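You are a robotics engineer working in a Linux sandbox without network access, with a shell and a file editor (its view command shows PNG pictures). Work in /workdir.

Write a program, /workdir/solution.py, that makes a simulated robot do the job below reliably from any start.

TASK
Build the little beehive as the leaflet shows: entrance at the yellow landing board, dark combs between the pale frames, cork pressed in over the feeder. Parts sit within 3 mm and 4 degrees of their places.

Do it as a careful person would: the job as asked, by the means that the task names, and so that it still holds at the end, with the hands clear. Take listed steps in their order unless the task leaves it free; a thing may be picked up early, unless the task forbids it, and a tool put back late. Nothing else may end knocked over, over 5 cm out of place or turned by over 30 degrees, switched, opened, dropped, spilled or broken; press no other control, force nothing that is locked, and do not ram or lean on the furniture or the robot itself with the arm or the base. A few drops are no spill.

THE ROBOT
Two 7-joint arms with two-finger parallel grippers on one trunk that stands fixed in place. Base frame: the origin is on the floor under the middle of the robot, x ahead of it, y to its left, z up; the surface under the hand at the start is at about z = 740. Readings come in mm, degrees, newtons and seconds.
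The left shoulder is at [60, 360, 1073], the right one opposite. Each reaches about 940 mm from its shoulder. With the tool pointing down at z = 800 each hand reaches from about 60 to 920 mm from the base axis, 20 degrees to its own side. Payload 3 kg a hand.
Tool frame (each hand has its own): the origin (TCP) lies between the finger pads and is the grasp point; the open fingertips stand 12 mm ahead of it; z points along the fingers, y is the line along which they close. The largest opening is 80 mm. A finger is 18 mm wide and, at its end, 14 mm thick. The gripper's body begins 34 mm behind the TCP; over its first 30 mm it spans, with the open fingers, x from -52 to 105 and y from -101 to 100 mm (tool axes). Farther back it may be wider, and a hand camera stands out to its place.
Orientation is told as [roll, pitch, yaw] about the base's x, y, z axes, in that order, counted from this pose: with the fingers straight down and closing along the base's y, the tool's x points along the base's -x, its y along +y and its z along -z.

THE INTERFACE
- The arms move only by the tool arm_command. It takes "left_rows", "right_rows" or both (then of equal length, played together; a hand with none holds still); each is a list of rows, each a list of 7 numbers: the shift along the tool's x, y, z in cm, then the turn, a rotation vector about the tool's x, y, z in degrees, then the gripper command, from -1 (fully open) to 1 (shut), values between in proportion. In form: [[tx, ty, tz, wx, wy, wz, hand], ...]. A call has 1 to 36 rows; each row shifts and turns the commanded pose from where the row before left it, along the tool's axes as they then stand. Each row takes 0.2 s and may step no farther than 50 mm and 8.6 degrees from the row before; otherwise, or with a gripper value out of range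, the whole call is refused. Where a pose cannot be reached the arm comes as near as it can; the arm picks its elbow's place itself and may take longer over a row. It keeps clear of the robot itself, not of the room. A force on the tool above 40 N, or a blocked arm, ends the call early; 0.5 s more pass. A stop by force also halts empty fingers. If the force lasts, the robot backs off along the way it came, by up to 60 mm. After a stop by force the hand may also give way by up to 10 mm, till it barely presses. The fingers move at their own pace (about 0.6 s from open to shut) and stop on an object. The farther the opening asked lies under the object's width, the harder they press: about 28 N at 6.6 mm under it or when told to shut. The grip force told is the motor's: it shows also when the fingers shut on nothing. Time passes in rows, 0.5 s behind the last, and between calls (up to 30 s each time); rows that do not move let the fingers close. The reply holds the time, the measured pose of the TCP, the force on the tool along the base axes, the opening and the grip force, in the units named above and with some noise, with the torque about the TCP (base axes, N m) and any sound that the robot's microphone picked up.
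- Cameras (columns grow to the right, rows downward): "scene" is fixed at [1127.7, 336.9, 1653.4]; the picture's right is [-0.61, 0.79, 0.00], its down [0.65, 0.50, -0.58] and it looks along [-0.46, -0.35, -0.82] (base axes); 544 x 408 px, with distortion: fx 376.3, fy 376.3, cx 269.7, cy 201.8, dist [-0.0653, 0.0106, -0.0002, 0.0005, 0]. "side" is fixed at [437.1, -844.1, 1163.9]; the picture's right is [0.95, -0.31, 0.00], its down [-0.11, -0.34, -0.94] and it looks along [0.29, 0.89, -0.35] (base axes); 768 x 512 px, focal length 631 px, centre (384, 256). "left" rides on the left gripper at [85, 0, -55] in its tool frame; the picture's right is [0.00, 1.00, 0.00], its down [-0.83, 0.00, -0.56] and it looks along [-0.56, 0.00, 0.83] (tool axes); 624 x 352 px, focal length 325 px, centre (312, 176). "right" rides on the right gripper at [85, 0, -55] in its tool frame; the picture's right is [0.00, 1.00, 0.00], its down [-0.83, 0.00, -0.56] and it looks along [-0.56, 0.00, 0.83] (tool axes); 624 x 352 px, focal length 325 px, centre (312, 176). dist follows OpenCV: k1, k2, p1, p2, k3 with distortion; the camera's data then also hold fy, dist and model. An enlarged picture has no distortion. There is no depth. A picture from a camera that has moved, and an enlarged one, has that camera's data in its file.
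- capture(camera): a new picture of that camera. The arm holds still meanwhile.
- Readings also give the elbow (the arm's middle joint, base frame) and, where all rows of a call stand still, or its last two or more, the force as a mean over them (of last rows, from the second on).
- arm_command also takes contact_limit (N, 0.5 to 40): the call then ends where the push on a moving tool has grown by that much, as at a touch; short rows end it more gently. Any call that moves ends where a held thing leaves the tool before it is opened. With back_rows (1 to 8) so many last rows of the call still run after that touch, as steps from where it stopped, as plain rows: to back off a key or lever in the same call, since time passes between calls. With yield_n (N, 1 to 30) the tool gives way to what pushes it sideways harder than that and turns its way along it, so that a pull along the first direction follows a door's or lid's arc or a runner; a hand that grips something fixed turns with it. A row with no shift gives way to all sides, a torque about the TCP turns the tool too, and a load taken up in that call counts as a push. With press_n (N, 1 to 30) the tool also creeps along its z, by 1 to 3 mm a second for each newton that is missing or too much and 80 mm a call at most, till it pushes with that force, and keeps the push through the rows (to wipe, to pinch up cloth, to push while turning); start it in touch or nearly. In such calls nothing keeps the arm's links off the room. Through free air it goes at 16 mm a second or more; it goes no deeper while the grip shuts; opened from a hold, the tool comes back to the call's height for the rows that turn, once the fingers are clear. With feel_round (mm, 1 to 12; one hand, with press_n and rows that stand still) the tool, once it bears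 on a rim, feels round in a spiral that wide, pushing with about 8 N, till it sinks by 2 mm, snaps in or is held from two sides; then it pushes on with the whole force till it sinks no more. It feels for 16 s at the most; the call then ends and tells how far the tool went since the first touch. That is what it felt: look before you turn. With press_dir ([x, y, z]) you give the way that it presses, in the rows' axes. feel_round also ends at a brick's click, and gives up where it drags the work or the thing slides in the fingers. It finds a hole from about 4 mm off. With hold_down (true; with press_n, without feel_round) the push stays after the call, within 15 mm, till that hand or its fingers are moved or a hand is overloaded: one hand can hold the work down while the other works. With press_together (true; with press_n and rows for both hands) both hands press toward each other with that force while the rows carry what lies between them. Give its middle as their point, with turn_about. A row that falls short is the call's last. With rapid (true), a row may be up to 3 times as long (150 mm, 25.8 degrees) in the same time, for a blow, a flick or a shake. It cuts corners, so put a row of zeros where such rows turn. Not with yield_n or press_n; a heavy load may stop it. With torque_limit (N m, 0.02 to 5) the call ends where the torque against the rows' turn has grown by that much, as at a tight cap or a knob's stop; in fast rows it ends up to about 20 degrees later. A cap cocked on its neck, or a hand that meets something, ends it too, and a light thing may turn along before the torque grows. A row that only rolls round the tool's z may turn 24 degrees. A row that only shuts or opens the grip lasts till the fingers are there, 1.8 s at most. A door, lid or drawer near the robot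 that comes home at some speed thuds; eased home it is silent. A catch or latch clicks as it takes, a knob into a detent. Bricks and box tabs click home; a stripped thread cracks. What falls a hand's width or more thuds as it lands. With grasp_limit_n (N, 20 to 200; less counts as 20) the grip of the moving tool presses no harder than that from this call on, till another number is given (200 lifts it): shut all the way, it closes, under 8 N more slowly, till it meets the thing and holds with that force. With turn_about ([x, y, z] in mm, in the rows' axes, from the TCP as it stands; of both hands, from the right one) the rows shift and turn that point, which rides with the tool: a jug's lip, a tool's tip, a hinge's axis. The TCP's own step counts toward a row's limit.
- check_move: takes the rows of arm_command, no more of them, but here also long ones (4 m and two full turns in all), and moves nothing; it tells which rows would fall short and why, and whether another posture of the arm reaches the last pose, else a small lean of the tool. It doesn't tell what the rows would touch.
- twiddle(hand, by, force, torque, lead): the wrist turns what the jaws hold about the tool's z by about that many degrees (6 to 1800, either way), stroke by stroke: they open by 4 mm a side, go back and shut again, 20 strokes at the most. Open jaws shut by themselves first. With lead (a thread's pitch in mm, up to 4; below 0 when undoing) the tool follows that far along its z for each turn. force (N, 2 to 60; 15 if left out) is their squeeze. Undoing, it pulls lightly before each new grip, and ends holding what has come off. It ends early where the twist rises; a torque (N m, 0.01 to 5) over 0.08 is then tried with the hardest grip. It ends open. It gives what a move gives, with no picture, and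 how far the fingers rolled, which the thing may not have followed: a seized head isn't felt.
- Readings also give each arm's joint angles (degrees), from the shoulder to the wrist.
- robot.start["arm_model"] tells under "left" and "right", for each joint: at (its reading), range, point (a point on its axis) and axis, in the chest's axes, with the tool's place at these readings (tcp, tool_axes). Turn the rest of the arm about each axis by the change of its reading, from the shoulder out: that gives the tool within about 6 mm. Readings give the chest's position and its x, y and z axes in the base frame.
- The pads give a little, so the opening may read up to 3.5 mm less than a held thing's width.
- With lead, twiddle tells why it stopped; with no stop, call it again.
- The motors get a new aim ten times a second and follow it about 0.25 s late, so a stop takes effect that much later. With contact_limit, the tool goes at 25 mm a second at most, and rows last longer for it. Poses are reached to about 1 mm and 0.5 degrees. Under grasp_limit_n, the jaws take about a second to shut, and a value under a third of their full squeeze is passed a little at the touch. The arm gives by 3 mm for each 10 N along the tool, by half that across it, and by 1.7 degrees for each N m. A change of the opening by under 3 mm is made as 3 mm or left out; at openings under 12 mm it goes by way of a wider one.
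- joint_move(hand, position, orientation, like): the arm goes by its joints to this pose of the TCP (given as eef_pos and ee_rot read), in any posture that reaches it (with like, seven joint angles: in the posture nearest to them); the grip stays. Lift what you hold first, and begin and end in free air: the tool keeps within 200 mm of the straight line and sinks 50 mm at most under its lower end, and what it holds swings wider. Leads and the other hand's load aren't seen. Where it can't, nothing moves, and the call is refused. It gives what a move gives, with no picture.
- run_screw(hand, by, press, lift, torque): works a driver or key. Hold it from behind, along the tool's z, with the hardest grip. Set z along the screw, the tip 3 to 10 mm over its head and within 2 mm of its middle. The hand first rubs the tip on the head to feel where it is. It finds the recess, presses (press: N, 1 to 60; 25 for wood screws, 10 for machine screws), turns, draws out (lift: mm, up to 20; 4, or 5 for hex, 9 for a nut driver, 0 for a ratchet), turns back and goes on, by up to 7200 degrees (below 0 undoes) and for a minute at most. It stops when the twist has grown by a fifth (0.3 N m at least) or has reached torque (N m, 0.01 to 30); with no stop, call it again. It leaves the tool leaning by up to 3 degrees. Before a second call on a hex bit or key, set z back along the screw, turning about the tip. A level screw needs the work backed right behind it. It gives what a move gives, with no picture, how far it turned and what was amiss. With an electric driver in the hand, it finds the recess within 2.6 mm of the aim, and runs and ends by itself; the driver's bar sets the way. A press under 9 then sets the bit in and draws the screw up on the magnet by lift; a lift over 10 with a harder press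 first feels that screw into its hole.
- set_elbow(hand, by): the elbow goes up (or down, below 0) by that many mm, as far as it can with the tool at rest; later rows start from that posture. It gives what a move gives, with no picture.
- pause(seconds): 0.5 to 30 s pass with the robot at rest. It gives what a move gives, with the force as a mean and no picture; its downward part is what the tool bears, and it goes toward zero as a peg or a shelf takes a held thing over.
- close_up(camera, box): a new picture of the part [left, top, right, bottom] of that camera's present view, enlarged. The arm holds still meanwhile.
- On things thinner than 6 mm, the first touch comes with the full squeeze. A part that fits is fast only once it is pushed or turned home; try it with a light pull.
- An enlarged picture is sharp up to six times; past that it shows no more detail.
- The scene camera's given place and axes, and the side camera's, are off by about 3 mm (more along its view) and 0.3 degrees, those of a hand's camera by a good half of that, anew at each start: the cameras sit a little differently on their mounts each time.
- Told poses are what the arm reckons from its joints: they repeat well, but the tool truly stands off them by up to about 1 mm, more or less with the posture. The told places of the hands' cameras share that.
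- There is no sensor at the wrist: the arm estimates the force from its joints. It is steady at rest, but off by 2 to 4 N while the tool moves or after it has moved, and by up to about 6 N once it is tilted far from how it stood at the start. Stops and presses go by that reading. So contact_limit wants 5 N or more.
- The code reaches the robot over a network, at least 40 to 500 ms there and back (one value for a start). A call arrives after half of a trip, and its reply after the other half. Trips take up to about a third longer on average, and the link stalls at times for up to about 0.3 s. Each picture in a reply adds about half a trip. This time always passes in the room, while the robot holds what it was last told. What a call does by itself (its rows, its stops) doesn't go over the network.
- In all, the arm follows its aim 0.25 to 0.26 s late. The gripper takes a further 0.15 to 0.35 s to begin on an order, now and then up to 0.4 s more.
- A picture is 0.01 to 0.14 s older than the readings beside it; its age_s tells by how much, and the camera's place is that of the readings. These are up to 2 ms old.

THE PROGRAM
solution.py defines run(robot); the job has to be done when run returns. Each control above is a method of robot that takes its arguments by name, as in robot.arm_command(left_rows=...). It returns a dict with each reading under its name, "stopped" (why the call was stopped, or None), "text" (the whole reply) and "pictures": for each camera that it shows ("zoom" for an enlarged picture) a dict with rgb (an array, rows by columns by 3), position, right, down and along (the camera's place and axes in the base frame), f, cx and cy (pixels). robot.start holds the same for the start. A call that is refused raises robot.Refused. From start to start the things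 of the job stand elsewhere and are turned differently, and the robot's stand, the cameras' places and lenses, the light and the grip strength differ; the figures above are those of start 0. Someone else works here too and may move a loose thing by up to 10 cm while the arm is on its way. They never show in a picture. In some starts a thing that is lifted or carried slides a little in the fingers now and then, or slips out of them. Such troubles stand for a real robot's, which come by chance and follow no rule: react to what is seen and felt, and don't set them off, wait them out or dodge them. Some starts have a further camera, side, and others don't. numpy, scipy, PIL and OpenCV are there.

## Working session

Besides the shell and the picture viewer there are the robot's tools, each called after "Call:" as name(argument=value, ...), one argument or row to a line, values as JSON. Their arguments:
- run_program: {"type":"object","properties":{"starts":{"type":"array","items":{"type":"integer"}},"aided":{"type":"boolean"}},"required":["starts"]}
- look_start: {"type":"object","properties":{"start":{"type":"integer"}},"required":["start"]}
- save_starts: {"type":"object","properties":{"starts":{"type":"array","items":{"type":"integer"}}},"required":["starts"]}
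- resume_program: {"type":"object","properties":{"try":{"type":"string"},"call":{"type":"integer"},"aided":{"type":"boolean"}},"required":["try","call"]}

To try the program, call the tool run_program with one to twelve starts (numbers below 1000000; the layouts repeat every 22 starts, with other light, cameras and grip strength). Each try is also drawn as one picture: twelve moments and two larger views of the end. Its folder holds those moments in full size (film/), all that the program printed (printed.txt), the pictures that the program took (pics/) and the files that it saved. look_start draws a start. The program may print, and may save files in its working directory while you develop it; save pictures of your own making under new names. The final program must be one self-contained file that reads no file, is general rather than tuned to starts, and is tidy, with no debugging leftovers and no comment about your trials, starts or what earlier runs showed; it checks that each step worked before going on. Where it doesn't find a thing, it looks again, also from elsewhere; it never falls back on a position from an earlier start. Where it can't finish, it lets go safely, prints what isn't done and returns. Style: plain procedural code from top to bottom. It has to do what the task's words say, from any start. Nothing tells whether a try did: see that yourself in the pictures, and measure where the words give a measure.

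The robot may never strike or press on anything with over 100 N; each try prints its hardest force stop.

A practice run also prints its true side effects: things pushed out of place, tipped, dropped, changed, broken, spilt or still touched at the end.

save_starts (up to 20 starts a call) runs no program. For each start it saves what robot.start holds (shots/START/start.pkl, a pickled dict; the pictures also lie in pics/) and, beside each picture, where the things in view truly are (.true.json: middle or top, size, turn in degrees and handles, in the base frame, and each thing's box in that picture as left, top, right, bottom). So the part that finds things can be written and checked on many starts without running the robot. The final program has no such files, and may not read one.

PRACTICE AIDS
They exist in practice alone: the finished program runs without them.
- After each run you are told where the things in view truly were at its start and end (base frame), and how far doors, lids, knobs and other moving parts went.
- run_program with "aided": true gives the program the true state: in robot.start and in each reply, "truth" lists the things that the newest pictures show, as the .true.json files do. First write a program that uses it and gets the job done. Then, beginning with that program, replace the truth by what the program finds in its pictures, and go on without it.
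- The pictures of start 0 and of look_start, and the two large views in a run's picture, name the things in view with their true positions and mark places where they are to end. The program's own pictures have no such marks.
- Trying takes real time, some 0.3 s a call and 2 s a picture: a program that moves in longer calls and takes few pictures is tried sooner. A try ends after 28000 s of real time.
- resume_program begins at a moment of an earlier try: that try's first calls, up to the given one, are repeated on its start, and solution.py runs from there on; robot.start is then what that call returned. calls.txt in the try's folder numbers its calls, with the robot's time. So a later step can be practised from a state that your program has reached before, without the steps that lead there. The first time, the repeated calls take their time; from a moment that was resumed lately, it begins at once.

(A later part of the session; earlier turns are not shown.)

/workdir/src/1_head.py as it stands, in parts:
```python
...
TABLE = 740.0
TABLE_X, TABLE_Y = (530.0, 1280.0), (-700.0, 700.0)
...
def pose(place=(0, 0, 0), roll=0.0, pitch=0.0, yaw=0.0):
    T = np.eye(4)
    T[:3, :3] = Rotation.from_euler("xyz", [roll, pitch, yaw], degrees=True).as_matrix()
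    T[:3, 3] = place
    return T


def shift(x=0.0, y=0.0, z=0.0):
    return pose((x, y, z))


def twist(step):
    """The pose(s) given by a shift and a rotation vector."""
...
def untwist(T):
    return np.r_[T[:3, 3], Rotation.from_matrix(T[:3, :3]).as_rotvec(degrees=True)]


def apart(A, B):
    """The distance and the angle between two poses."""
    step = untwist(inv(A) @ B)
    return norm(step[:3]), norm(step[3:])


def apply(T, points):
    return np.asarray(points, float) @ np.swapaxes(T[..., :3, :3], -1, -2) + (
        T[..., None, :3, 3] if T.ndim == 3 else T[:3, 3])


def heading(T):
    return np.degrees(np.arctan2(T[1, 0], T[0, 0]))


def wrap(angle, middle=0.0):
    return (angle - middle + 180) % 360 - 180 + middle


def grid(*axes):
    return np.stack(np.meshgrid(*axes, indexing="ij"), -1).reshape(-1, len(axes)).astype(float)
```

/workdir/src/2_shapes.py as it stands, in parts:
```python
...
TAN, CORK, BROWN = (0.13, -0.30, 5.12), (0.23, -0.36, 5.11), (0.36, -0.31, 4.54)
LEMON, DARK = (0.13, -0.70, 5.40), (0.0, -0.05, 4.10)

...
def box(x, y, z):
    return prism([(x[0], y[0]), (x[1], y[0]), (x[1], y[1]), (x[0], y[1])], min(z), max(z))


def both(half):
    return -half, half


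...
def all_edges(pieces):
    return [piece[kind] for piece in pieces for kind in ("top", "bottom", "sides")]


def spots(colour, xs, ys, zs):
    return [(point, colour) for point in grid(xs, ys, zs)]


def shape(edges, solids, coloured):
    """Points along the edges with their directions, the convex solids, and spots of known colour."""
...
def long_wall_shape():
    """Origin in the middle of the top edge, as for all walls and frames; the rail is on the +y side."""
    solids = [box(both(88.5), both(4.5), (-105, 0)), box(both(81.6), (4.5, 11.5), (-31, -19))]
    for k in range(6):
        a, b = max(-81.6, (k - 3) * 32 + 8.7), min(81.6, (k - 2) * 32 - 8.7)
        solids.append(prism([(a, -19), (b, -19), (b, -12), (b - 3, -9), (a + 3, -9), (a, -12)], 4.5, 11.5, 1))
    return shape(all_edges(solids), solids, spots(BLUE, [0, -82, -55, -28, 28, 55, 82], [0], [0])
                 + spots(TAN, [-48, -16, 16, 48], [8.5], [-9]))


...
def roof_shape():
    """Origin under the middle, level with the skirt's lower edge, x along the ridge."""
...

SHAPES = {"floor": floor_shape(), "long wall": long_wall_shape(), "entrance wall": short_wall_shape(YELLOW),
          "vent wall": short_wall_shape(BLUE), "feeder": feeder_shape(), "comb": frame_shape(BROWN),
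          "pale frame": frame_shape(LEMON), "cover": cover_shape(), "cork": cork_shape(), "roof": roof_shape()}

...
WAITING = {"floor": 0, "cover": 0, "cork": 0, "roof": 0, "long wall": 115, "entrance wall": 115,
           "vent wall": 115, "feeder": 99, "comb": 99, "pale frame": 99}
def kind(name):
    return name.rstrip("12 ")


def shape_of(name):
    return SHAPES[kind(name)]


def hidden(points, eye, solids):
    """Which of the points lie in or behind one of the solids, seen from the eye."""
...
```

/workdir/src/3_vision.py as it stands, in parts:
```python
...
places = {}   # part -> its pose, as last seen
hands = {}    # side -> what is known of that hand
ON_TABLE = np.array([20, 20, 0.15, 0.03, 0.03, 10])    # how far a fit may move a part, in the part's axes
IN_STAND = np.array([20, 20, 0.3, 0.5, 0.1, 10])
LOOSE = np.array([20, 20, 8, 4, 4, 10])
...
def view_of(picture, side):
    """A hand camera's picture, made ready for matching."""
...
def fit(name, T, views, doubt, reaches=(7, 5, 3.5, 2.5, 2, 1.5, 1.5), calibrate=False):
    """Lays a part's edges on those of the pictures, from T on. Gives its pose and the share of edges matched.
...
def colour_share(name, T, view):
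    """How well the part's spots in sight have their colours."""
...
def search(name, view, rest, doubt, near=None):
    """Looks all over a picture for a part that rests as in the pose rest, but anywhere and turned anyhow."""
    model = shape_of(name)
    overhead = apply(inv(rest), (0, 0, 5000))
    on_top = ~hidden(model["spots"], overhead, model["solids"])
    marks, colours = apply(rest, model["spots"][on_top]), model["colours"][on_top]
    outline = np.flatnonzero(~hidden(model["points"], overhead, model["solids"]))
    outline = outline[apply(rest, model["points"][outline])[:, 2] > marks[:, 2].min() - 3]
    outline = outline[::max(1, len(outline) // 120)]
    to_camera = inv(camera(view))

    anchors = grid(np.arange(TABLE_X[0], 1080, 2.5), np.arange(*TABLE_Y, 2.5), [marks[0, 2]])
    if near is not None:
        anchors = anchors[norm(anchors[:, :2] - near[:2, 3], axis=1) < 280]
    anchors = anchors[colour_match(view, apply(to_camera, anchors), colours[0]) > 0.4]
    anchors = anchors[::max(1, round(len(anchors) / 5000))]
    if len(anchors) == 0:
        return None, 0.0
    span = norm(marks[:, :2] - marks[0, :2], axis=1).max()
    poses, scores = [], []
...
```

```bash
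cd /workdir; python3 - <<'E'
import re
s=open('src/2_shapes.py').read()
s=s.replace('''                 + spots(TAN, [-48, -16, 16, 48], [8.5], [-9]))''','''                 + spots(TAN, [-48, -16, 16, 48], [8.5], [-9]) + spots(SHADED_BLUE, [-64, -22, 22, 64], [-4.5], [-22]))''')
s=s.replace('''LEMON, DARK = (0.13, -0.70, 5.40), (0.0, -0.05, 4.10)''','''LEMON, SHADED_BLUE = (0.13, -0.70, 5.40), (-0.27, 0.10, 4.90)''')
s=s.replace('''SHAPES = {''','''def stand_shape(width, length):
    solids = [box(both(width / 2), both(length / 2), (0, 27))]
    return shape(all_edges(solids), solids, [])


SHAPES = {''')
s=s.replace('''"roof": roof_shape()}''','''"roof": roof_shape(),
          "wall stand": stand_shape(110, 200), "frame stand": stand_shape(80, 244)}''')
open('src/2_shapes.py','w').write(s)
s=open('src/3_vision.py').read()
s=s.replace('''    overhead = apply(inv(rest), (0, 0, 5000))
    on_top = ~hidden(model["spots"], overhead, model["solids"])
''','''    overhead = apply(inv(rest), (0, 0, 5000))
    on_top = ~np.any([hidden(model["spots"], eye, model["solids"])
                      for eye in apply(inv(rest), grid(both(600), both(600), [5000]))], axis=0)
''')
s=s.replace("np.arange(TABLE_X[0], 1080, 2.5)","np.arange(TABLE_X[0], 1000, 2.5)")
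open('src/3_vision.py','w').write(s)
E
cat > src/4_motion.py <<'E'
# ---------------------------------------------------------------- moving

class Setback(Exception):
    """A step did not work out."""


DOWN = np.diag([-1.0, 1.0, -1.0, 1.0])      # the tool with its fingers straight down
SIGN = {"left": 1, "right": -1}
OTHER = {"left": "right", "right": "left"}
CLEAR_Z = TABLE + 240                       # at this height the tool, and what it carries, passes over everything
LONGEST = 716.0                             # the arm from shoulder to wrist, stretched as far as is sound


def shoulder(side):
    return np.array([60.0, 360.0 * SIGN[side], 1073.0])


def stretch(side, T):
    """How far the wrist is from the shoulder with the tool at T."""
    way = apply(T, (0, 0, -207)) - shoulder(side)
    along = way @ T[:3, 2]
    return np.hypot(along, norm(way - along * T[:3, 2]) - 88)


def drawn_in(side, T, limit=LONGEST - 4):
    """T, drawn toward the shoulder as far as is needed to reach it."""
    way = (shoulder(side) - T[:3, 3]) * (1, 1, 0)
    for back in range(0, 400, 2):
        nearer = shift(*way / norm(way) * back) @ T
        if stretch(side, nearer) <= limit:
            break
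    return nearer


def bearing(side, T):
    way = T[:3, 3] - shoulder(side)
    return np.degrees(np.arctan2(way[1], way[0]))


def wrist_turn(side, T):
    """How far the last joint stands from the middle of its range, about, with the tool at T."""
    return wrap(heading(T @ DOWN) - bearing(side, T) + 45 * SIGN[side])


def note(reply):
    """Takes over the readings of a reply."""
    for side, hand in hands.items():
        if side + "_eef_pos" in reply:
            hand["tool"] = pose(reply[side + "_eef_pos"], *reply[side + "_ee_rot"]) @ DOWN
            hand["opening"] = reply[side + "_gripper_width"]
            hand["force"] = np.array(reply[side + "_contact_force"])
            if hand["holds"]:
                places[hand["holds"]] = hand["tool"] @ hand["held"]
    return reply


def follow(robot, side, path, **options):
    """Runs the tool through the poses, one a row. Tells whether it went through without a stop."""
    hand = hands[side]
    for first in range(0, len(path), 36):
        rows = []
        for T in path[first:first + 36]:
            step = untwist(inv(hand["aim"]) @ T)
            rows.append([*map(float, step[:3] / 10), *map(float, step[3:]), hand["grip"]])
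            hand["aim"] = T
        reply = note(robot.arm_command(**{side + "_rows": rows}, **options))
        distance, angle = apart(hand["aim"], hand["tool"])
        trace("follow", side, reply, len(rows))
        if reply["stopped"] or distance > 6 or angle > 2.5:
            hand["aim"] = hand["tool"]
        if hand["holds"] and hand["opening"] < hand["width"] - 5:
            name, hand["holds"] = hand["holds"], None
            raise Setback(f"the {name} slipped out of the fingers")
        if reply["stopped"] or distance > 6 or angle > 2.5:
            return False
    return True


def line(A, B, step=40.0, turn=7.5):
    """Poses from A to B, at most step and turn apart, with a gentle start and end."""
    distance, angle = apart(A, B)
    count = max(distance / step, angle / turn, 1e-6)
    shares = np.ones(int(np.ceil(count)))
    if count > 1.5 and step > 12:
        shares = np.r_[0.3, 0.7, shares[1:], 0.7, 0.3]
    spin = untwist(inv(A) @ B)[3:]
    return [shift(*(B - A)[:3, 3] * s) @ A @ twist(np.r_[0, 0, 0, spin * s]) for s in np.cumsum(shares) / shares.sum()]


def move(robot, side, *stops, step=40.0, rest=1, **options):
    """Moves in straight lines through the stops and rests at the last. Tells whether it got there."""
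    path = [hands[side]["aim"]]
    for T in stops:
        path += line(path[-1], T, step)
    return follow(robot, side, path[1:] + path[-1:] * rest, **options)


def raised(T, height):
    return shift(z=max(0.0, height - T[2, 3])) @ T


def swing(side, A, B):
    """Poses from A to B that turn the hand the way round that the wrist allows."""
    turn = wrist_turn(side, B) + bearing(side, B) - wrist_turn(side, A) - bearing(side, A)
    unturned = B.copy()
    unturned[:3, :3] = pose(yaw=-turn)[:3, :3] @ B[:3, :3]
    distance, lean = apart(A, unturned)
    count = int(np.ceil(max(distance / 42, (abs(turn) + lean) / 8, 1e-6)))
    shares = np.r_[0.3, 0.7, np.ones(count - 1), 0.7, 0.3] if count > 1 else np.ones(1)
    spin, path = untwist(inv(A) @ unturned)[3:], []
    for s in np.cumsum(shares) / shares.sum():
        T = pose(yaw=turn * s) @ A @ twist(np.r_[0, 0, 0, spin * s])
        T[:3, 3] = A[:3, 3] + (B - A)[:3, 3] * s
        path.append(T)
    return path


def travel(robot, side, goal, height=CLEAR_Z):
    """Goes up, over and down to the goal."""
    hand = hands[side]
    start = hand["aim"]
    if norm((goal - start)[:2, 3]) < 12 and apart(start, goal)[1] < 5:
        path = line(start, goal)
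    else:
        up, over = drawn_in(side, raised(start, height), LONGEST), drawn_in(side, raised(goal, height), LONGEST)
        path = line(start, up) + swing(side, up, over) + line(over, goal)
    if not follow(robot, side, path + [goal]):
        raise Setback(f"the {side} arm did not get where it was sent")
    hand["aim"] = hand["aim"] @ twist(0.3 * untwist(inv(hand["aim"]) @ hand["tool"]))


def stand_back(robot, side):
    travel(robot, side, pose((470, 520 * SIGN[side], 1130)) @ DOWN)


def set_opening(robot, side, width):
    hands[side]["grip"] = float(1 - width / 40)
    follow(robot, side, [hands[side]["aim"]])


def look(robot, side):
    return view_of(note(robot.capture(camera=side))["pictures"][side], side)


def viewpoint(side, target, distance, yaw, slant=25.0):
    """The tool pose from which the camera has the target in full view, slant degrees from straight down."""
    T = pose(target, pitch=25 - slant, yaw=yaw) @ DOWN
    return drawn_in(side, T @ shift(-85 + 0.42 * distance, 0, 55 - 0.91 * distance), LONGEST - 15)


def gap(points, ignore=()):
    """For each point, how far it is at least from the table's parts."""
    least = np.full(points.shape[:-1], 1000.0)
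    for name, place in places.items():
        if name not in ignore:
            local = apply(inv(place), points.reshape(-1, 3))
            for planes in shape_of(name)["solids"]:
                least = np.minimum(least, (local @ planes[:, :3].T - planes[:, 3]).max(1).reshape(least.shape))
    return least


def hand_points(opening):
    """Points on the fingers and on the gripper's body, in the tool's axes."""
    half = opening / 2
    return np.r_[grid(both(9), [-half - 14, -half, half, half + 14], [12, 0, -10]),
                 grid(both(11), both(half + 24), [-22]),
                 grid(np.linspace(-52, 105, 12), np.linspace(-101, 101, 15), [-34, -64, -100]),
                 grid(np.linspace(-70, 70, 7), np.linspace(-70, 70, 7), [-140, -190])]


E
cat > src/5_steps.py <<'E'
# ---------------------------------------------------------------- finding the parts

LONG_WALLS = ["long wall 1", "long wall 2"]
WALLS = LONG_WALLS + ["entrance wall", "vent wall"]
FRAMES = ["feeder", "comb 1", "comb 2", "pale frame 1", "pale frame 2"]
SURE = 0.5      # share of matched edges at which a part counts as seen


def doubt_of(name):
    return IN_STAND if WAITING[kind(name)] else ON_TABLE


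def middle(name):
    return apply(places[name], shape_of(name)["bounds"].mean(0))


def find(name, view, near=None):
    """Searches a picture for a waiting part and notes its place."""
    T, merit = search(name, view, shift(z=TABLE + WAITING[kind(name)]), doubt_of(name), near)
    trace("find", name, T, merit)
    if merit > SURE:
        places[name] = T
    return merit > SURE


def survey(robot, side, names):
    """Looks over the hand's side of the table, from one place after another, till it has found the parts."""
    for name in names:
        places.pop(name, None)
    for x, y, yaw in ((740, 170, 0), (720, 330, 0), (740, 0, -20), (700, 400, -80), (700, 100, -100), (700, 550, 0),
                      (820, 250, -40), (640, 200, 60)):
        travel(robot, side, viewpoint(side, (x, y * SIGN[side], TABLE + 70), 470, yaw * SIGN[side]))
        view = look(robot, side)
        if all([name in places or find(name, view) for name in names]):
            return
    raise Setback("not found: " + ", ".join(name for name in names if name not in places))


def note_stand(stand, names):
    """The stand lies under the row of parts that it holds."""
    centre = np.mean([places[name][:2, 3] for name in names], axis=0)
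    places[stand] = pose((*centre, TABLE), yaw=heading(places[names[0]]))


def confirm(name, views, doubt):
    """Fits a part near its noted place. Tells whether it is there."""
    T, share = fit(name, places[name], views, doubt)
    colour = colour_share(name, T, views[-1])
    trace("confirm", name, T, share, colour, places[name])
    if share > SURE and colour > 0.45:
        places[name] = T
    return share > SURE and colour > 0.45


def level(name):
    """Sets a part's noted pose upright, at its waiting height."""
    places[name] = pose((*places[name][:2, 3], TABLE + WAITING[kind(name)]), yaw=heading(places[name]))


def calibrate(robot, side, name, yaws):
    """Finds how the camera sits on the hand, from views of one part from several sides."""
    for _ in range(3):
        views = []
        for k, yaw in enumerate(yaws):
            travel(robot, side, viewpoint(side, middle(name), (300, 350)[k % 2], yaw * SIGN[side], (22, 36)[k % 2]))
            views.append(look(robot, side))
        if not confirm(name, views[-1:], ON_TABLE) and not find(name, views[-1]):
            survey(robot, side, [name])
            continue
        before = hands[side]["mount"]
        level(name)
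        T, _ = fit(name, places[name], views, ON_TABLE, (10, 8, 6, 4, 3, 2, 2, 1.5), calibrate=True)
        shares = [fit(name, T, [view], ON_TABLE / 1000, (1.5,))[1] for view in views]
        trace("calibrate", side, name, T, hands[side]["mount"], shares)
        if min(shares) > SURE:
            places[name] = T
            return
        hands[side]["mount"] = before
    raise Setback(f"no steady view of the {name}")


# ---------------------------------------------------------------- taking a part

# Where the tool holds each kind of part (y, z in the part's axes), and how wide the part is there.
HOLDS = {"long wall": (3.5, -20, 16), "entrance wall": (0, -18, 9), "vent wall": (0, -18, 9), "feeder": (0, 3, 23),
         "comb": (0, 3, 16), "pale frame": (0, 3, 16), "cover": (0, 27, 26), "cork": (0, 26, 30), "roof": (0, 78, 16)}
ROUND = ("cover", "cork")
IN_HAND = np.array([10, 0.5, 10, 0.15, 8, 0.5])


def grasps(name):
    """The ways to hold a part: tool poses in its axes."""
    y, z, _ = HOLDS[kind(name)]
    return [pose((0, y, z), yaw=yaw) @ DOWN for yaw in range(0, 360, 30 if name == "cork" else 90 if name in ROUND else 180)]


def choose_grasp(side, name, goals):
    """The grasp, and the goal among those given, that suit the wrist best."""
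    options = []
    for grasp in grasps(name):
        T = places[name] @ grasp
        room = gap(apply(T, hand_points(HOLDS[kind(name)][2] + 16)), [name]).min()
        for goal in goals:
            turns = abs(wrist_turn(side, T)), abs(wrist_turn(side, goal @ grasp))
            options.append((max(turns) + 0.2 * min(turns) + 30 * max(0, 6 - room), grasp, goal))
    return min(options, key=lambda option: option[0])[1:]


def see_again(robot, side, name):
    """Checks that a waiting part is where it was; if not, finds it anew. Tells whether it was there."""
    view = look(robot, side)
    was = places[name]
    level(name)
    if confirm(name, [view], doubt_of(name)):
        return apart(was, places[name])[0] < 8
    if not find(name, view, was):
        survey(robot, side, [name])
    return False


def take(robot, side, name, goals):
    """Picks a part up, so that it can go to one of the goals, and gives that goal."""
    hand, width = hands[side], HOLDS[kind(name)][2]
    hand["grip"] = 1 - (width + 16) / 40
    for _ in range(5):
        grasp, goal = choose_grasp(side, name, goals)
        travel(robot, side, drawn_in(side, raised(places[name] @ grasp, CLEAR_Z)))
        if not see_again(robot, side, name):
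            continue
        above = drawn_in(side, shift(z=50) @ places[name] @ grasp, LONGEST + 2)
        if not move(robot, side, above):
            raise Setback(f"the {name} is out of reach")
        if not confirm(name, [look(robot, side)], doubt_of(name)):
            continue
        T = places[name] @ grasp
        T = pose(T[:3, 3], yaw=heading(T @ DOWN)) @ DOWN
        if move(robot, side, shift(z=35) @ T, T, step=8, contact_limit=12):
            break
        move(robot, side, above)
    else:
        raise Setback(f"no way to the {name}")
    set_opening(robot, side, 0)
    if abs(hand["opening"] - width) > 4:
        set_opening(robot, side, width + 16)
        move(robot, side, above)
        raise Setback(f"the fingers missed the {name}")
    hand.update(holds=name, width=hand["opening"], held=inv(grasp))
    if not move(robot, side, shift(z=28) @ T, step=8, rest=0):
        raise Setback(f"the {name} is stuck")
    travel(robot, side, drawn_in(side, raised(T, CLEAR_Z)))
    return goal


def see_held(side, view):
    """Measures how the part sits in the fingers."""
    hand = hands[side]
    name = hand["holds"]
    T, share = fit(name, places[name], [view], IN_HAND, (14, 10, 7, 5, 3.5, 2.5, 2))
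    trace("held", name, inv(hand["tool"]) @ T, share, hand["held"])
    if share > 0.4:
        hand["held"], places[name] = inv(hand["tool"]) @ T, T
    return share > 0.4


def let_go(robot, side, wider=12):
    hand = hands[side]
    hand["holds"] = None
    set_opening(robot, side, hand["opening"] + wider)
    move(robot, side, shift(z=30) @ hand["aim"], step=10, rest=0)


def carry(side, T):
    """The tool pose that brings the held part to T."""
    return T @ inv(hands[side]["held"])


def set_aside(robot, side, name):
    """Puts a part down on a free spot of the table."""
    model = shape_of(name)
    reach = model["bounds"][1]
    inside = grid(np.linspace(-reach[0], reach[0], 15), np.linspace(-reach[1], reach[1], 11), [8])
    options = []
    for x, y, yaw in grid(np.arange(580, 800, 20), np.arange(200, 680, 20) * SIGN[side], [0, 90, 180, 270]):
        T = pose((x, y, TABLE), yaw=yaw)
        points = apply(T, inside)
        room = min(gap(points, [name]).min(), (points[:, 0] - TABLE_X[0]).min() + 20,
                   (TABLE_Y[1] - abs(points[:, 1])).min() + 20)
        options.append((min(room, 70) - 0.02 * abs(x - 650) - 0.05 * abs(wrap(yaw - heading(places[name]))), T))
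    goal = take(robot, side, name, [max(options, key=lambda option: option[0])[1]])
    travel(robot, side, carry(side, shift(z=25) @ goal))
    move(robot, side, carry(side, shift(z=-1) @ goal), step=3, contact_limit=6)
    let_go(robot, side)
    level(name)


# ---------------------------------------------------------------- step 1: the floor

def plan_drag(ignore):
    """The floor's poses on a clear way to a place where both hands reach all of it, and the least gap on that way."""
    start = np.r_[places["floor"][:2, 3], heading(places["floor"])]
    outline = shape_of("floor")["points"]
    outline = outline[outline[:, 2] < 20][::3] * (1, 1, 0) + (0, 0, 15)
    square = 90 * np.sign(start[2])
    shares = np.linspace(0, 1, 13)[1:, None]
    options = []
    for end in grid([645, 665, 685], np.arange(-30, 61, 10), square + np.array([-10, 0, 10])):
        for bend in (1, 0.4, 2.5):
            way = start + (end - start) * shares ** np.array([1, bend, bend])
            poses = twist(np.c_[way[:, :2], np.full(12, TABLE), np.zeros((12, 2)), way[:, 2]])
            room = gap(apply(poses, outline), ["floor", *ignore]).min(1)
            merit = (4 * min(room.min(), 12) + min(room[-1], 35) - 0.15 * abs(end[0] - 665) - 0.15 * abs(end[1] - 10)
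                     - 0.3 * abs(end[2] - square + 10) - (bend != 1))
            options.append((merit, poses, room.min()))
    return max(options, key=lambda option: option[0])[1:]


def draw_floor_near(robot):
    """Takes the floor by a post and slides it toward the robot."""
    side, hand = "left", hands["left"]
    hand["grip"] = 1 - 50 / 40
    for _ in range(5):
        floor = places["floor"]
        options = []
        for x, y, yaw, lean in grid(both(95), both(65), both(90), [0, 10, 20, 30, 40]):
            grasp = pose((x, y, 112), pitch=-lean, yaw=yaw) @ DOWN
            T = floor @ grasp
            options.append((lean + max(0, stretch(side, T @ shift(z=-70)) - 690) * 3 + abs(wrist_turn(side, T)) * 0.2
                            + 0.05 * norm(T[:3, 3] - shoulder(side)), grasp))
        grasp = min(options, key=lambda option: option[0])[1]
        travel(robot, side, drawn_in(side, floor @ grasp @ shift(z=-140)))
        if not see_again(robot, side, "floor"):
            continue
        move(robot, side, places["floor"] @ grasp @ shift(z=-50))
        if not confirm("floor", [look(robot, side)], ON_TABLE):
            continue
        level("floor")
        if move(robot, side, places["floor"] @ grasp, step=8, contact_limit=12):
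            break
    else:
        raise Setback("no way to the floor")
    set_opening(robot, side, 0)
    if abs(hand["opening"] - 24) < 4:
        hand.update(holds="floor", width=hand["opening"], held=inv(grasp))
        move(robot, side, *(plan_drag([])[0] @ grasp), step=9)
    hand["holds"] = None
    set_opening(robot, side, 50)
    move(robot, side, hand["aim"] @ shift(z=-50), step=15)
    level("floor")


def prepare_floor(robot):
    calibrate(robot, "left", "cover", (-140, -60, 30))
    set_aside(robot, "left", "cover")
    if plan_drag([])[1] < 6 and plan_drag(["cork"])[1] > plan_drag([])[1]:
        set_aside(robot, "left", "cork")
    draw_floor_near(robot)
    calibrate(robot, "left", "floor", (60, 0, -70, -140))


# ---------------------------------------------------------------- steps 2 to 7: walls and frames

HIVE = np.array([10, 10, 0.7, 0.1, 0.1, 5])
built = {}      # part -> its pose in the floor's axes


def see_hive(views):
    """Measures where the hive stands; the parts in it go along."""
    seen = confirm("floor", views, HIVE)
    for name, seat in built.items():
        places[name] = places["floor"] @ seat
    return seen


def settle(robot, side, T, tip):
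    """Brings the held part to T, closely at its point tip."""
    hand = hands[side]
    move(robot, side, carry(side, T), step=12, rest=2)
    for _ in range(3):
        miss = apply(T, tip) - apply(places[hand["holds"]], tip)
        if norm(miss) < 0.45:
            break
        move(robot, side, shift(*0.8 * miss) @ hand["aim"], rest=2)


def ease_in(robot, side, mouth, corner, stages, **options):
    """Works the held part into its opening by way of one lower corner.

    With the part at mouth, that corner is level with the rim. A stage gives the corner's offsets toward its
    own end, toward its own face and upward, and the part's tilts toward that end and that face.
    """
    end, face = np.sign(corner[:2])

    def at(along, across, up, tip, lean):
        return mouth @ pose(corner + (end * along, face * across, up), -face * lean, end * tip) @ shift(*-corner)

    settle(robot, side, at(*stages[0]), corner)
    error = shift(*(hands[side]["aim"] - carry(side, at(*stages[0])))[:3, 3] * 0.5)
    path = []
    for a, b in zip(np.array(stages[:-1], float), np.array(stages[1:], float)):
        count = int(np.ceil(abs((b - a) / (1, 1, 1.2, 0.6, 3)).max()))
        path += [error @ carry(side, at(*a + (b - a) * (k + 1) / count)) for k in range(count)]
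        path += path[-1:]
    return follow(robot, side, path, **options)


def hover(robot, side, seat, height):
    """Brings the held part over its seat, and measures both the hive and how the part sits in the fingers."""
    travel(robot, side, carry(side, places["floor"] @ shift(z=height + 45) @ seat) @ shift(x=50))
    views = [look(robot, side)]
    see_held(side, views[0])
    see_hive(views)
    travel(robot, side, carry(side, places["floor"] @ shift(z=height) @ seat), TABLE)
    views.append(look(robot, side))
    if not (see_held(side, views[1]) and see_hive(views)):
        raise Setback("no clear view over the hive")


def toward_shoulder(side, T):
    """The sign of a part's face that looks toward the shoulder."""
    return np.sign(T[:3, 1] @ (shoulder(side) - T[:3, 3]))


def fit_wall(robot, name, seats):
    side = "left"
    goal = take(robot, side, name, [places["floor"] @ seat for seat in seats])
    seat = inv(places["floor"]) @ goal
    hover(robot, side, seat, 120)
    mouth = places["floor"] @ shift(z=105) @ seat
    corner = np.array([shape_of(name)["bounds"][1, 0], 4.5 * toward_shoulder(side, mouth), -105])
    tip = np.degrees(3 / corner[0])
    ok = ease_in(robot, side, mouth, corner,
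                 [(-1.5, -2, 4, tip, 25), (-1.5, -2, -2, tip, 25), (1.2, -2, -2, tip, 25), (1.2, -2, -2, 0, 25),
                  (1.2, 0.6, -2, 0, 25), (1, 1, -3, 0, 10), (0.7, 0.8, -6, 0, 0), (0.4, 0.4, -14, 0, 0)],
                 contact_limit=10)
    view = look(robot, side)
    see_held(side, view)
    see_hive([view])
    trace("entered", ok, untwist(inv(places["floor"] @ seat) @ places[name]))
    move(robot, side, shift(z=-91) @ hands[side]["aim"], step=5, contact_limit=10)
    trace("down", untwist(inv(places["floor"] @ seat) @ places[name]))
    let_go(robot, side)
    check_seat(robot, side, name, seat)


def check_seat(robot, side, name, seat):
    hand = hands[side]
    travel(robot, side, viewpoint(side, apply(places["floor"], (0, 0, 100)), 270, -45 * SIGN[side]))
    views = [look(robot, side)]
    places[name] = places["floor"] @ seat
    see_hive(views)
    places[name] = places["floor"] @ seat
    confirm(name, views, LOOSE)
    trace("seat", name, untwist(inv(places["floor"] @ seat) @ places[name]))
    built[name] = seat


def fit_frame(robot, name, x):
    side = "right"
    goal = take(robot, side, name, [places["floor"] @ pose((x, 0, 116), yaw=yaw) for yaw in both(90)])
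    seat = inv(places["floor"]) @ goal
    hover(robot, side, seat, 112)
    mouth = places["floor"] @ shift(z=19) @ seat
    inward = -np.sign(seat[0, 3] * seat[0, 1]) * (name == "feeder")
    corner = np.array([60.5, 1e-3 * (inward or 1), -10])
    ok = move(robot, side, carry(side, shift(z=10) @ mouth), step=5, contact_limit=8)
    across = 1.2 * abs(inward)
    ok = ok and ease_in(robot, side, mouth, corner,
                 [(-1.5, across, 4, 2.5, 0), (-1.5, across, -2.5, 2.5, 0), (0.8, across, -2.5, 2.5, 0),
                  (0.8, across, -3.5, 0, 0), (0.2, across, -9, 0, 0)], contact_limit=8)
    see_held(side, look(robot, side))
    trace("entered", ok, untwist(inv(places["floor"] @ seat) @ places[name]))
    let_go(robot, side, 4.5)
    check_seat(robot, side, name, seat)


# ---------------------------------------------------------------- steps 8 to 10: cover, cork and roof

def watch(robot, side):
    """Sends a hand to where its camera sees the hive and what hangs over it."""
    travel(robot, side, viewpoint(side, apply(places["floor"], (0, 0, 125)), 430, -50 * SIGN[side], 55))


def lower_onto(robot, side, name, seats, height):
    goal = take(robot, side, name, [places["floor"] @ seat for seat in seats])
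    seat = inv(places["floor"]) @ goal
    travel(robot, side, carry(side, places["floor"] @ shift(z=height + 25) @ seat), CLEAR_Z + 20)
    watch(robot, OTHER[side])
    for up in (height + 25, height + 6):
        move(robot, side, carry(side, places["floor"] @ shift(z=up) @ seat), step=10, rest=2)
        view = look(robot, OTHER[side])
        see_hive([view])
        confirm(name, [view], LOOSE)
        trace("watch", untwist(inv(hands[side]["held"]) @ inv(hands[side]["tool"]) @ places[name]))
        hands[side]["held"] = inv(hands[side]["tool"]) @ places[name]
    settle(robot, side, places["floor"] @ shift(z=height + 3) @ seat, np.zeros(3))
    move(robot, side, shift(z=-height - 4) @ hands[side]["aim"], step=1.5, contact_limit=7)
    trace("down", untwist(inv(places["floor"] @ seat) @ places[name]))
    let_go(robot, side)
    stand_back(robot, side)
    view = look(robot, OTHER[side])
    see_hive([view])
    confirm(name, [view], LOOSE)
    trace("seat", name, untwist(inv(places["floor"] @ seat) @ places[name]))
    built[name] = seat
    stand_back(robot, OTHER[side])


def fit_cork(robot):
    side, name = "left", "cork"
    take(robot, side, name, [places["floor"] @ pose((64, 0, 119), yaw=yaw) for yaw in range(0, 360, 30)])
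    yaw = -45
    T = pose(apply(places["floor"], (64, 0, 119 + 26 + 70)), yaw=yaw) @ DOWN
    travel(robot, side, T)
    for up in (70, 25):
        view = look(robot, side)
        see_held(side, view)
        confirm("cover", [view], HIVE)
        hole = apply(places["cover"], (64, 0, 12))
        move(robot, side, shift(*hole + (0, 0, up / 3) - places[name][:3, 3]) @ hands[side]["aim"], rest=2)
    settle(robot, side, shift(*hole + (0, 0, 2) - places[name][:3, 3]) @ places[name], np.zeros(3))
    for k in range(7):
        move(robot, side, shift(z=-2.5) @ hands[side]["aim"], step=1, rest=2, contact_limit=15)
        trace("cork", places[name][:3, 3] - hole, hands[side]["force"])
    see_held(side, look(robot, side))
    let_go(robot, side)
    set_opening(robot, side, 0)
    T = pose(hole + (0, 0, 13 + 12 + 12), yaw=yaw) @ DOWN
    move(robot, side, T, step=10)
    move(robot, side, shift(z=-15) @ T, step=1, contact_limit=6)
    trace("touch", hands[side]["tool"][:3, 3] - hole, hands[side]["force"])
    for force in (10, 20, 30):
        follow(robot, side, [hands[side]["aim"]] * 8, press_n=force)
        hands[side]["aim"] = hands[side]["tool"]
        trace("press", hands[side]["tool"][:3, 3] - hole, hands[side]["force"])
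    move(robot, side, T, step=10)
    set_opening(robot, side, 60)
    travel(robot, side, viewpoint(side, hole, 200, -45, 55))
    view = look(robot, side)
    confirm("cover", [view], HIVE)
    places[name] = shift(*hole + (0, 0, -12))
    confirm(name, [view], np.array([3, 3, 5, 1, 1, .01]))
    trace("seat", name, untwist(inv(places["cover"]) @ places[name]))
    built[name] = pose((64, 0, 119))


def run(robot):
    for side in SIGN:
        hands[side] = {"mount": np.zeros(6), "grip": -1.0, "holds": None}
    note(robot.start)
    for hand in hands.values():
        hand["aim"] = hand["tool"]
    stand_back(robot, "left")
    survey(robot, "right", ["roof"] + FRAMES)
    note_stand("frame stand", FRAMES)
    stand_back(robot, "right")
    survey(robot, "left", ["cover", "floor"] + WALLS + ["cork"])
    note_stand("wall stand", WALLS)
    prepare_floor(robot)
    walls = sorted(LONG_WALLS, key=lambda name: places[name][0, 3])
    seats = sorted([pose((0, -66, 125)), pose((0, 66, 125), yaw=180)], key=lambda seat: (places["floor"] @ seat)[0, 3])
    for name, seat in zip(walls, seats):
        fit_wall(robot, name, [seat])
    fit_wall(robot, "entrance wall", [pose((-96, 0, 125), yaw=yaw) for yaw in both(90)])
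    fit_wall(robot, "vent wall", [pose((96, 0, 125), yaw=yaw) for yaw in both(90)])
    stand_back(robot, "left")
    calibrate(robot, "right", "floor", (60, 0, -70, -140))
    for name, x in zip(FRAMES, (64, 0, -32, 32, -64)):
        fit_frame(robot, name, x)
    stand_back(robot, "right")
    lower_onto(robot, "left", "cover", [pose((0, 0, 119))], 6)
    fit_cork(robot)
    stand_back(robot, "left")
    lower_onto(robot, "right", "roof", [pose((0, 0, 113), yaw=yaw) for yaw in (0, 180)], 18)
E
cat > src/9_dev.py <<'E'


CALLS = [0]


def trace(tag, *args):
    def show(a):
        if isinstance(a, np.ndarray) and a.shape == (4, 4):
            return str(np.r_[a[:3, 3], Rotation.from_matrix(a[:3, :3]).as_euler("xyz", degrees=True)].round(2))
        if isinstance(a, (np.ndarray, list)):
            return str(np.round(a, 2))
        return f"{a:.2f}" if isinstance(a, float) else str(a)
    np.set_printoptions(suppress=True, linewidth=200)
    if tag == "follow":
        side, reply, n = args
        h = hands[side]
        sound = [l for l in reply["text"].split("\n") if "sound" in l or "heard" in l]
        print(f"  #{CALLS[0]} t{reply['time']} {side[0]} n{n}", show(h["tool"] @ DOWN), "err", untwist(inv(h["aim"]) @ h["tool"]).round(1),
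              "F", h["force"], "w", h["opening"], (reply["stopped"] or "")[:110], *sound)
    else:
        print(f"#{CALLS[0]}", tag, *map(show, args))


class Counted:
    def __init__(self, robot):
        self.robot = robot

    def __getattr__(self, name):
        a = getattr(self.robot, name)
        if name in ("start", "Refused"):
            return a

        def call(**kw):
            r = a(**kw)
            CALLS[0] += 1
            return r
        return call


_run = run


def run(robot):
    _run(Counted(robot))
E
cat > build.sh <<'E'
cat src/1_head.py src/2_shapes.py src/3_vision.py src/4_motion.py src/5_steps.py src/9_dev.py > solution.py; python3 -c "import solution"
E
sh build.sh
```

```text
(no output)
```

Call:
run_program(
  starts=[0],
)

```text
start 0: the program crashed; ended at 180 s after 77 calls; force stops 0; side effects: hive side is still touched; picture: runs/009_start0/film.png
truly, at the start (base frame, mm): hive floor middle [846.0, 10.0, 802.0], turned -96.0 degrees; long wall middle [729.0, 327.0, 802.0], turned 115.0 degrees; long wall middle [777.0, 349.0, 802.0], turned 115.0 degrees; entrance wall middle [638.0, 285.0, 802.0], turned -65.0 degrees; vent wall middle [685.0, 307.0, 802.0], turned -65.0 degrees; foundation frame middle [616.0, -391.0, 794.0], turned -5.0 degrees; comb frame middle [628.0, -241.0, 794.0], turned -5.0 degrees; comb frame middle [632.0, -191.0, 794.0], turned -5.0 degrees; foundation frame middle [620.0, -341.0, 794.0], turned -5.0 degrees; frame feeder middle [624.0, -291.0, 794.0], turned -5.0 degrees; inner cover middle [644.0, 11.0, 757.0], turned -82.0 degrees; hive roof middle [828.0, -302.0, 780.0], turned -90.0 degrees; cork middle [705.0, 164.0, 752.0], turned -85.0 degrees; slotted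 stand middle [709.0, 318.0, 754.0], turned -65.0 degrees; slotted stand middle [624.0, -291.0, 754.0], turned -5.0 degrees
truly, at the end (base frame, mm): hive floor middle [670.0, -14.0, 802.0], turned -100.0 degrees; long wall middle [604.0, -21.0, 812.0], turned -100.0 degrees; long wall middle [729.0, -44.0, 933.0], turned 80.0 degrees; entrance wall middle [638.0, 285.0, 802.0], turned -65.0 degrees; vent wall middle [685.0, 307.0, 802.0], turned -65.0 degrees; foundation frame middle [616.0, -391.0, 794.0], turned -5.0 degrees; comb frame middle [628.0, -241.0, 794.0], turned -5.0 degrees; comb frame middle [632.0, -191.0, 794.0], turned -5.0 degrees; foundation frame middle [620.0, -341.0, 794.0], turned -5.0 degrees; frame feeder middle [624.0, -291.0, 794.0], turned -5.0 degrees; inner cover middle [700.0, 580.0, 757.0], turned -1.0 degrees; hive roof middle [828.0, -302.0, 780.0], turned -90.0 degrees; cork middle [705.0, 164.0, 752.0], turned -85.0 degrees; slotted stand middle [624.0, -291.0, 754.0], turned -5.0 degrees; leaflet middle [1073.0, -95.0, 873.0], turned -86.0 degrees; slotted stand middle [709.0, 318.0, 754.0], turned -65.0 degrees
80 [ 601.67  -20.93  865.     -0.      0.03 -100.18]
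#65 seat long wall 2 [-0.62 -0.3   0.21  0.04 -0.25  0.01]
  #66 t163.5 l n16 [776.1 344.7 979.9  -0.4   0.2 -65.3] err [-0.9 -0.   0.1  0.3  0.2  0. ] F [-0.8 -0.7 -0.5] w 31.9 
#67 confirm long wall 1 [779.93 350.2  855.03  -0.05   0.   114.73] 0.93 1.00 [778.93 347.04 855.     0.     0.   114.74]
  #68 t165.8 l n7 [777.2 348.6 885.1   0.1   0.2 -65.3] err [-0.3  0.3 -0.1 -0.   0.2  0. ] F [-2.2 -0.1 -0.4] w 31.9 
#69 confirm long wall 1 [780.12 349.98 855.11   0.11   0.02 114.74] 0.80 0.98 [779.93 350.2  855.03  -0.05   0.   114.73]
  #70 t168.9 l n8 [777.3 347.4 835.1   0.1   0.3 -65.3] err [-1.2 -0.1  0.  -0.1  0.3  0. ] F [-0.6 -1.  -0.4] w 31.9 
  #71 t170.1 l n1 [777.2 347.4 835.1   0.1   0.2 -65.3] err [-1.1 -0.2  0.  -0.1  0.2  0. ] F [-0.8 -1.3 -0.3] w 15.7 
  #72 t171.6 l n4 [777.5 347.9 862.7   0.1   0.3 -65.3] err [-0.8  0.3  0.4 -0.1  0.3  0. ] F [-1.4  0.1 -0.6] w 15.7 
  #73 t173.6 l n7 [777.3 347.9 980.2   0.1   0.2 -65.3] err [-0.7  0.1 -0.2 -0.1  0.2  0. ] F [-1.  -0.2 -0.6] w 15.7 
  #74 t177.2 l n15 [ 736.9    5.2 1010.     0.4   -0.1 -100. ] err [-0.3 -0.   0.  -0.4 -0.1 -0.2] F [-0.7 -1.1 -1. ] w 15.7 
#75 held long wall 1 [  1.02   3.25 -19.54 179.98  -0.2   -0.16] 0.67 [  0.    3.5 -20.  180.    0.   -0. ]
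#75 confirm floor [ 666.57  -32.5   739.76   -0.01    0.04 -100.12] 0.86 0.45 [ 666.64  -32.53  740.     -0.      0.03 -100.18]
  #76 t179.8 l n8 [ 728.4  -45.3  965.7    0.1    0.1 -100.4] err [-0.6  0.3 -0.2 -0.1 -0.1  0.1] F [-1.6  0.6  0. ] w 15.7 
#77 held long wall 1 [  1.75   3.34 -19.4  179.96  -0.49  -0.13] 0.79 [  1.02   3.25 -19.54 179.98  -0.2   -0.16]
#77 confirm floor [ 666.36  -32.54  739.64   -0.01    0.06 -100.23] 0.76 0.36 [ 666.64  -32.53  740.     -0.      0.03 -100.18]
Traceback (most recent call last):
  File "solution.py", line 1118, in run
    _run(Counted(robot))
    ~~~~^^^^^^^^^^^^^^^^
  File "solution.py", line 1063, in run
    fit_wall(robot, name, [seat])
    ~~~~~~~~^^^^^^^^^^^^^^^^^^^^^
  File "solution.py", line 928, in fit_wall
    hover(robot, side, seat, 120)
    ~~~~~^^^^^^^^^^^^^^^^^^^^^^^^
  File "solution.py", line 916, in hover
    raise Setback("no clear view over the hive")
<run_path>.Setback: no clear view over the hive
```

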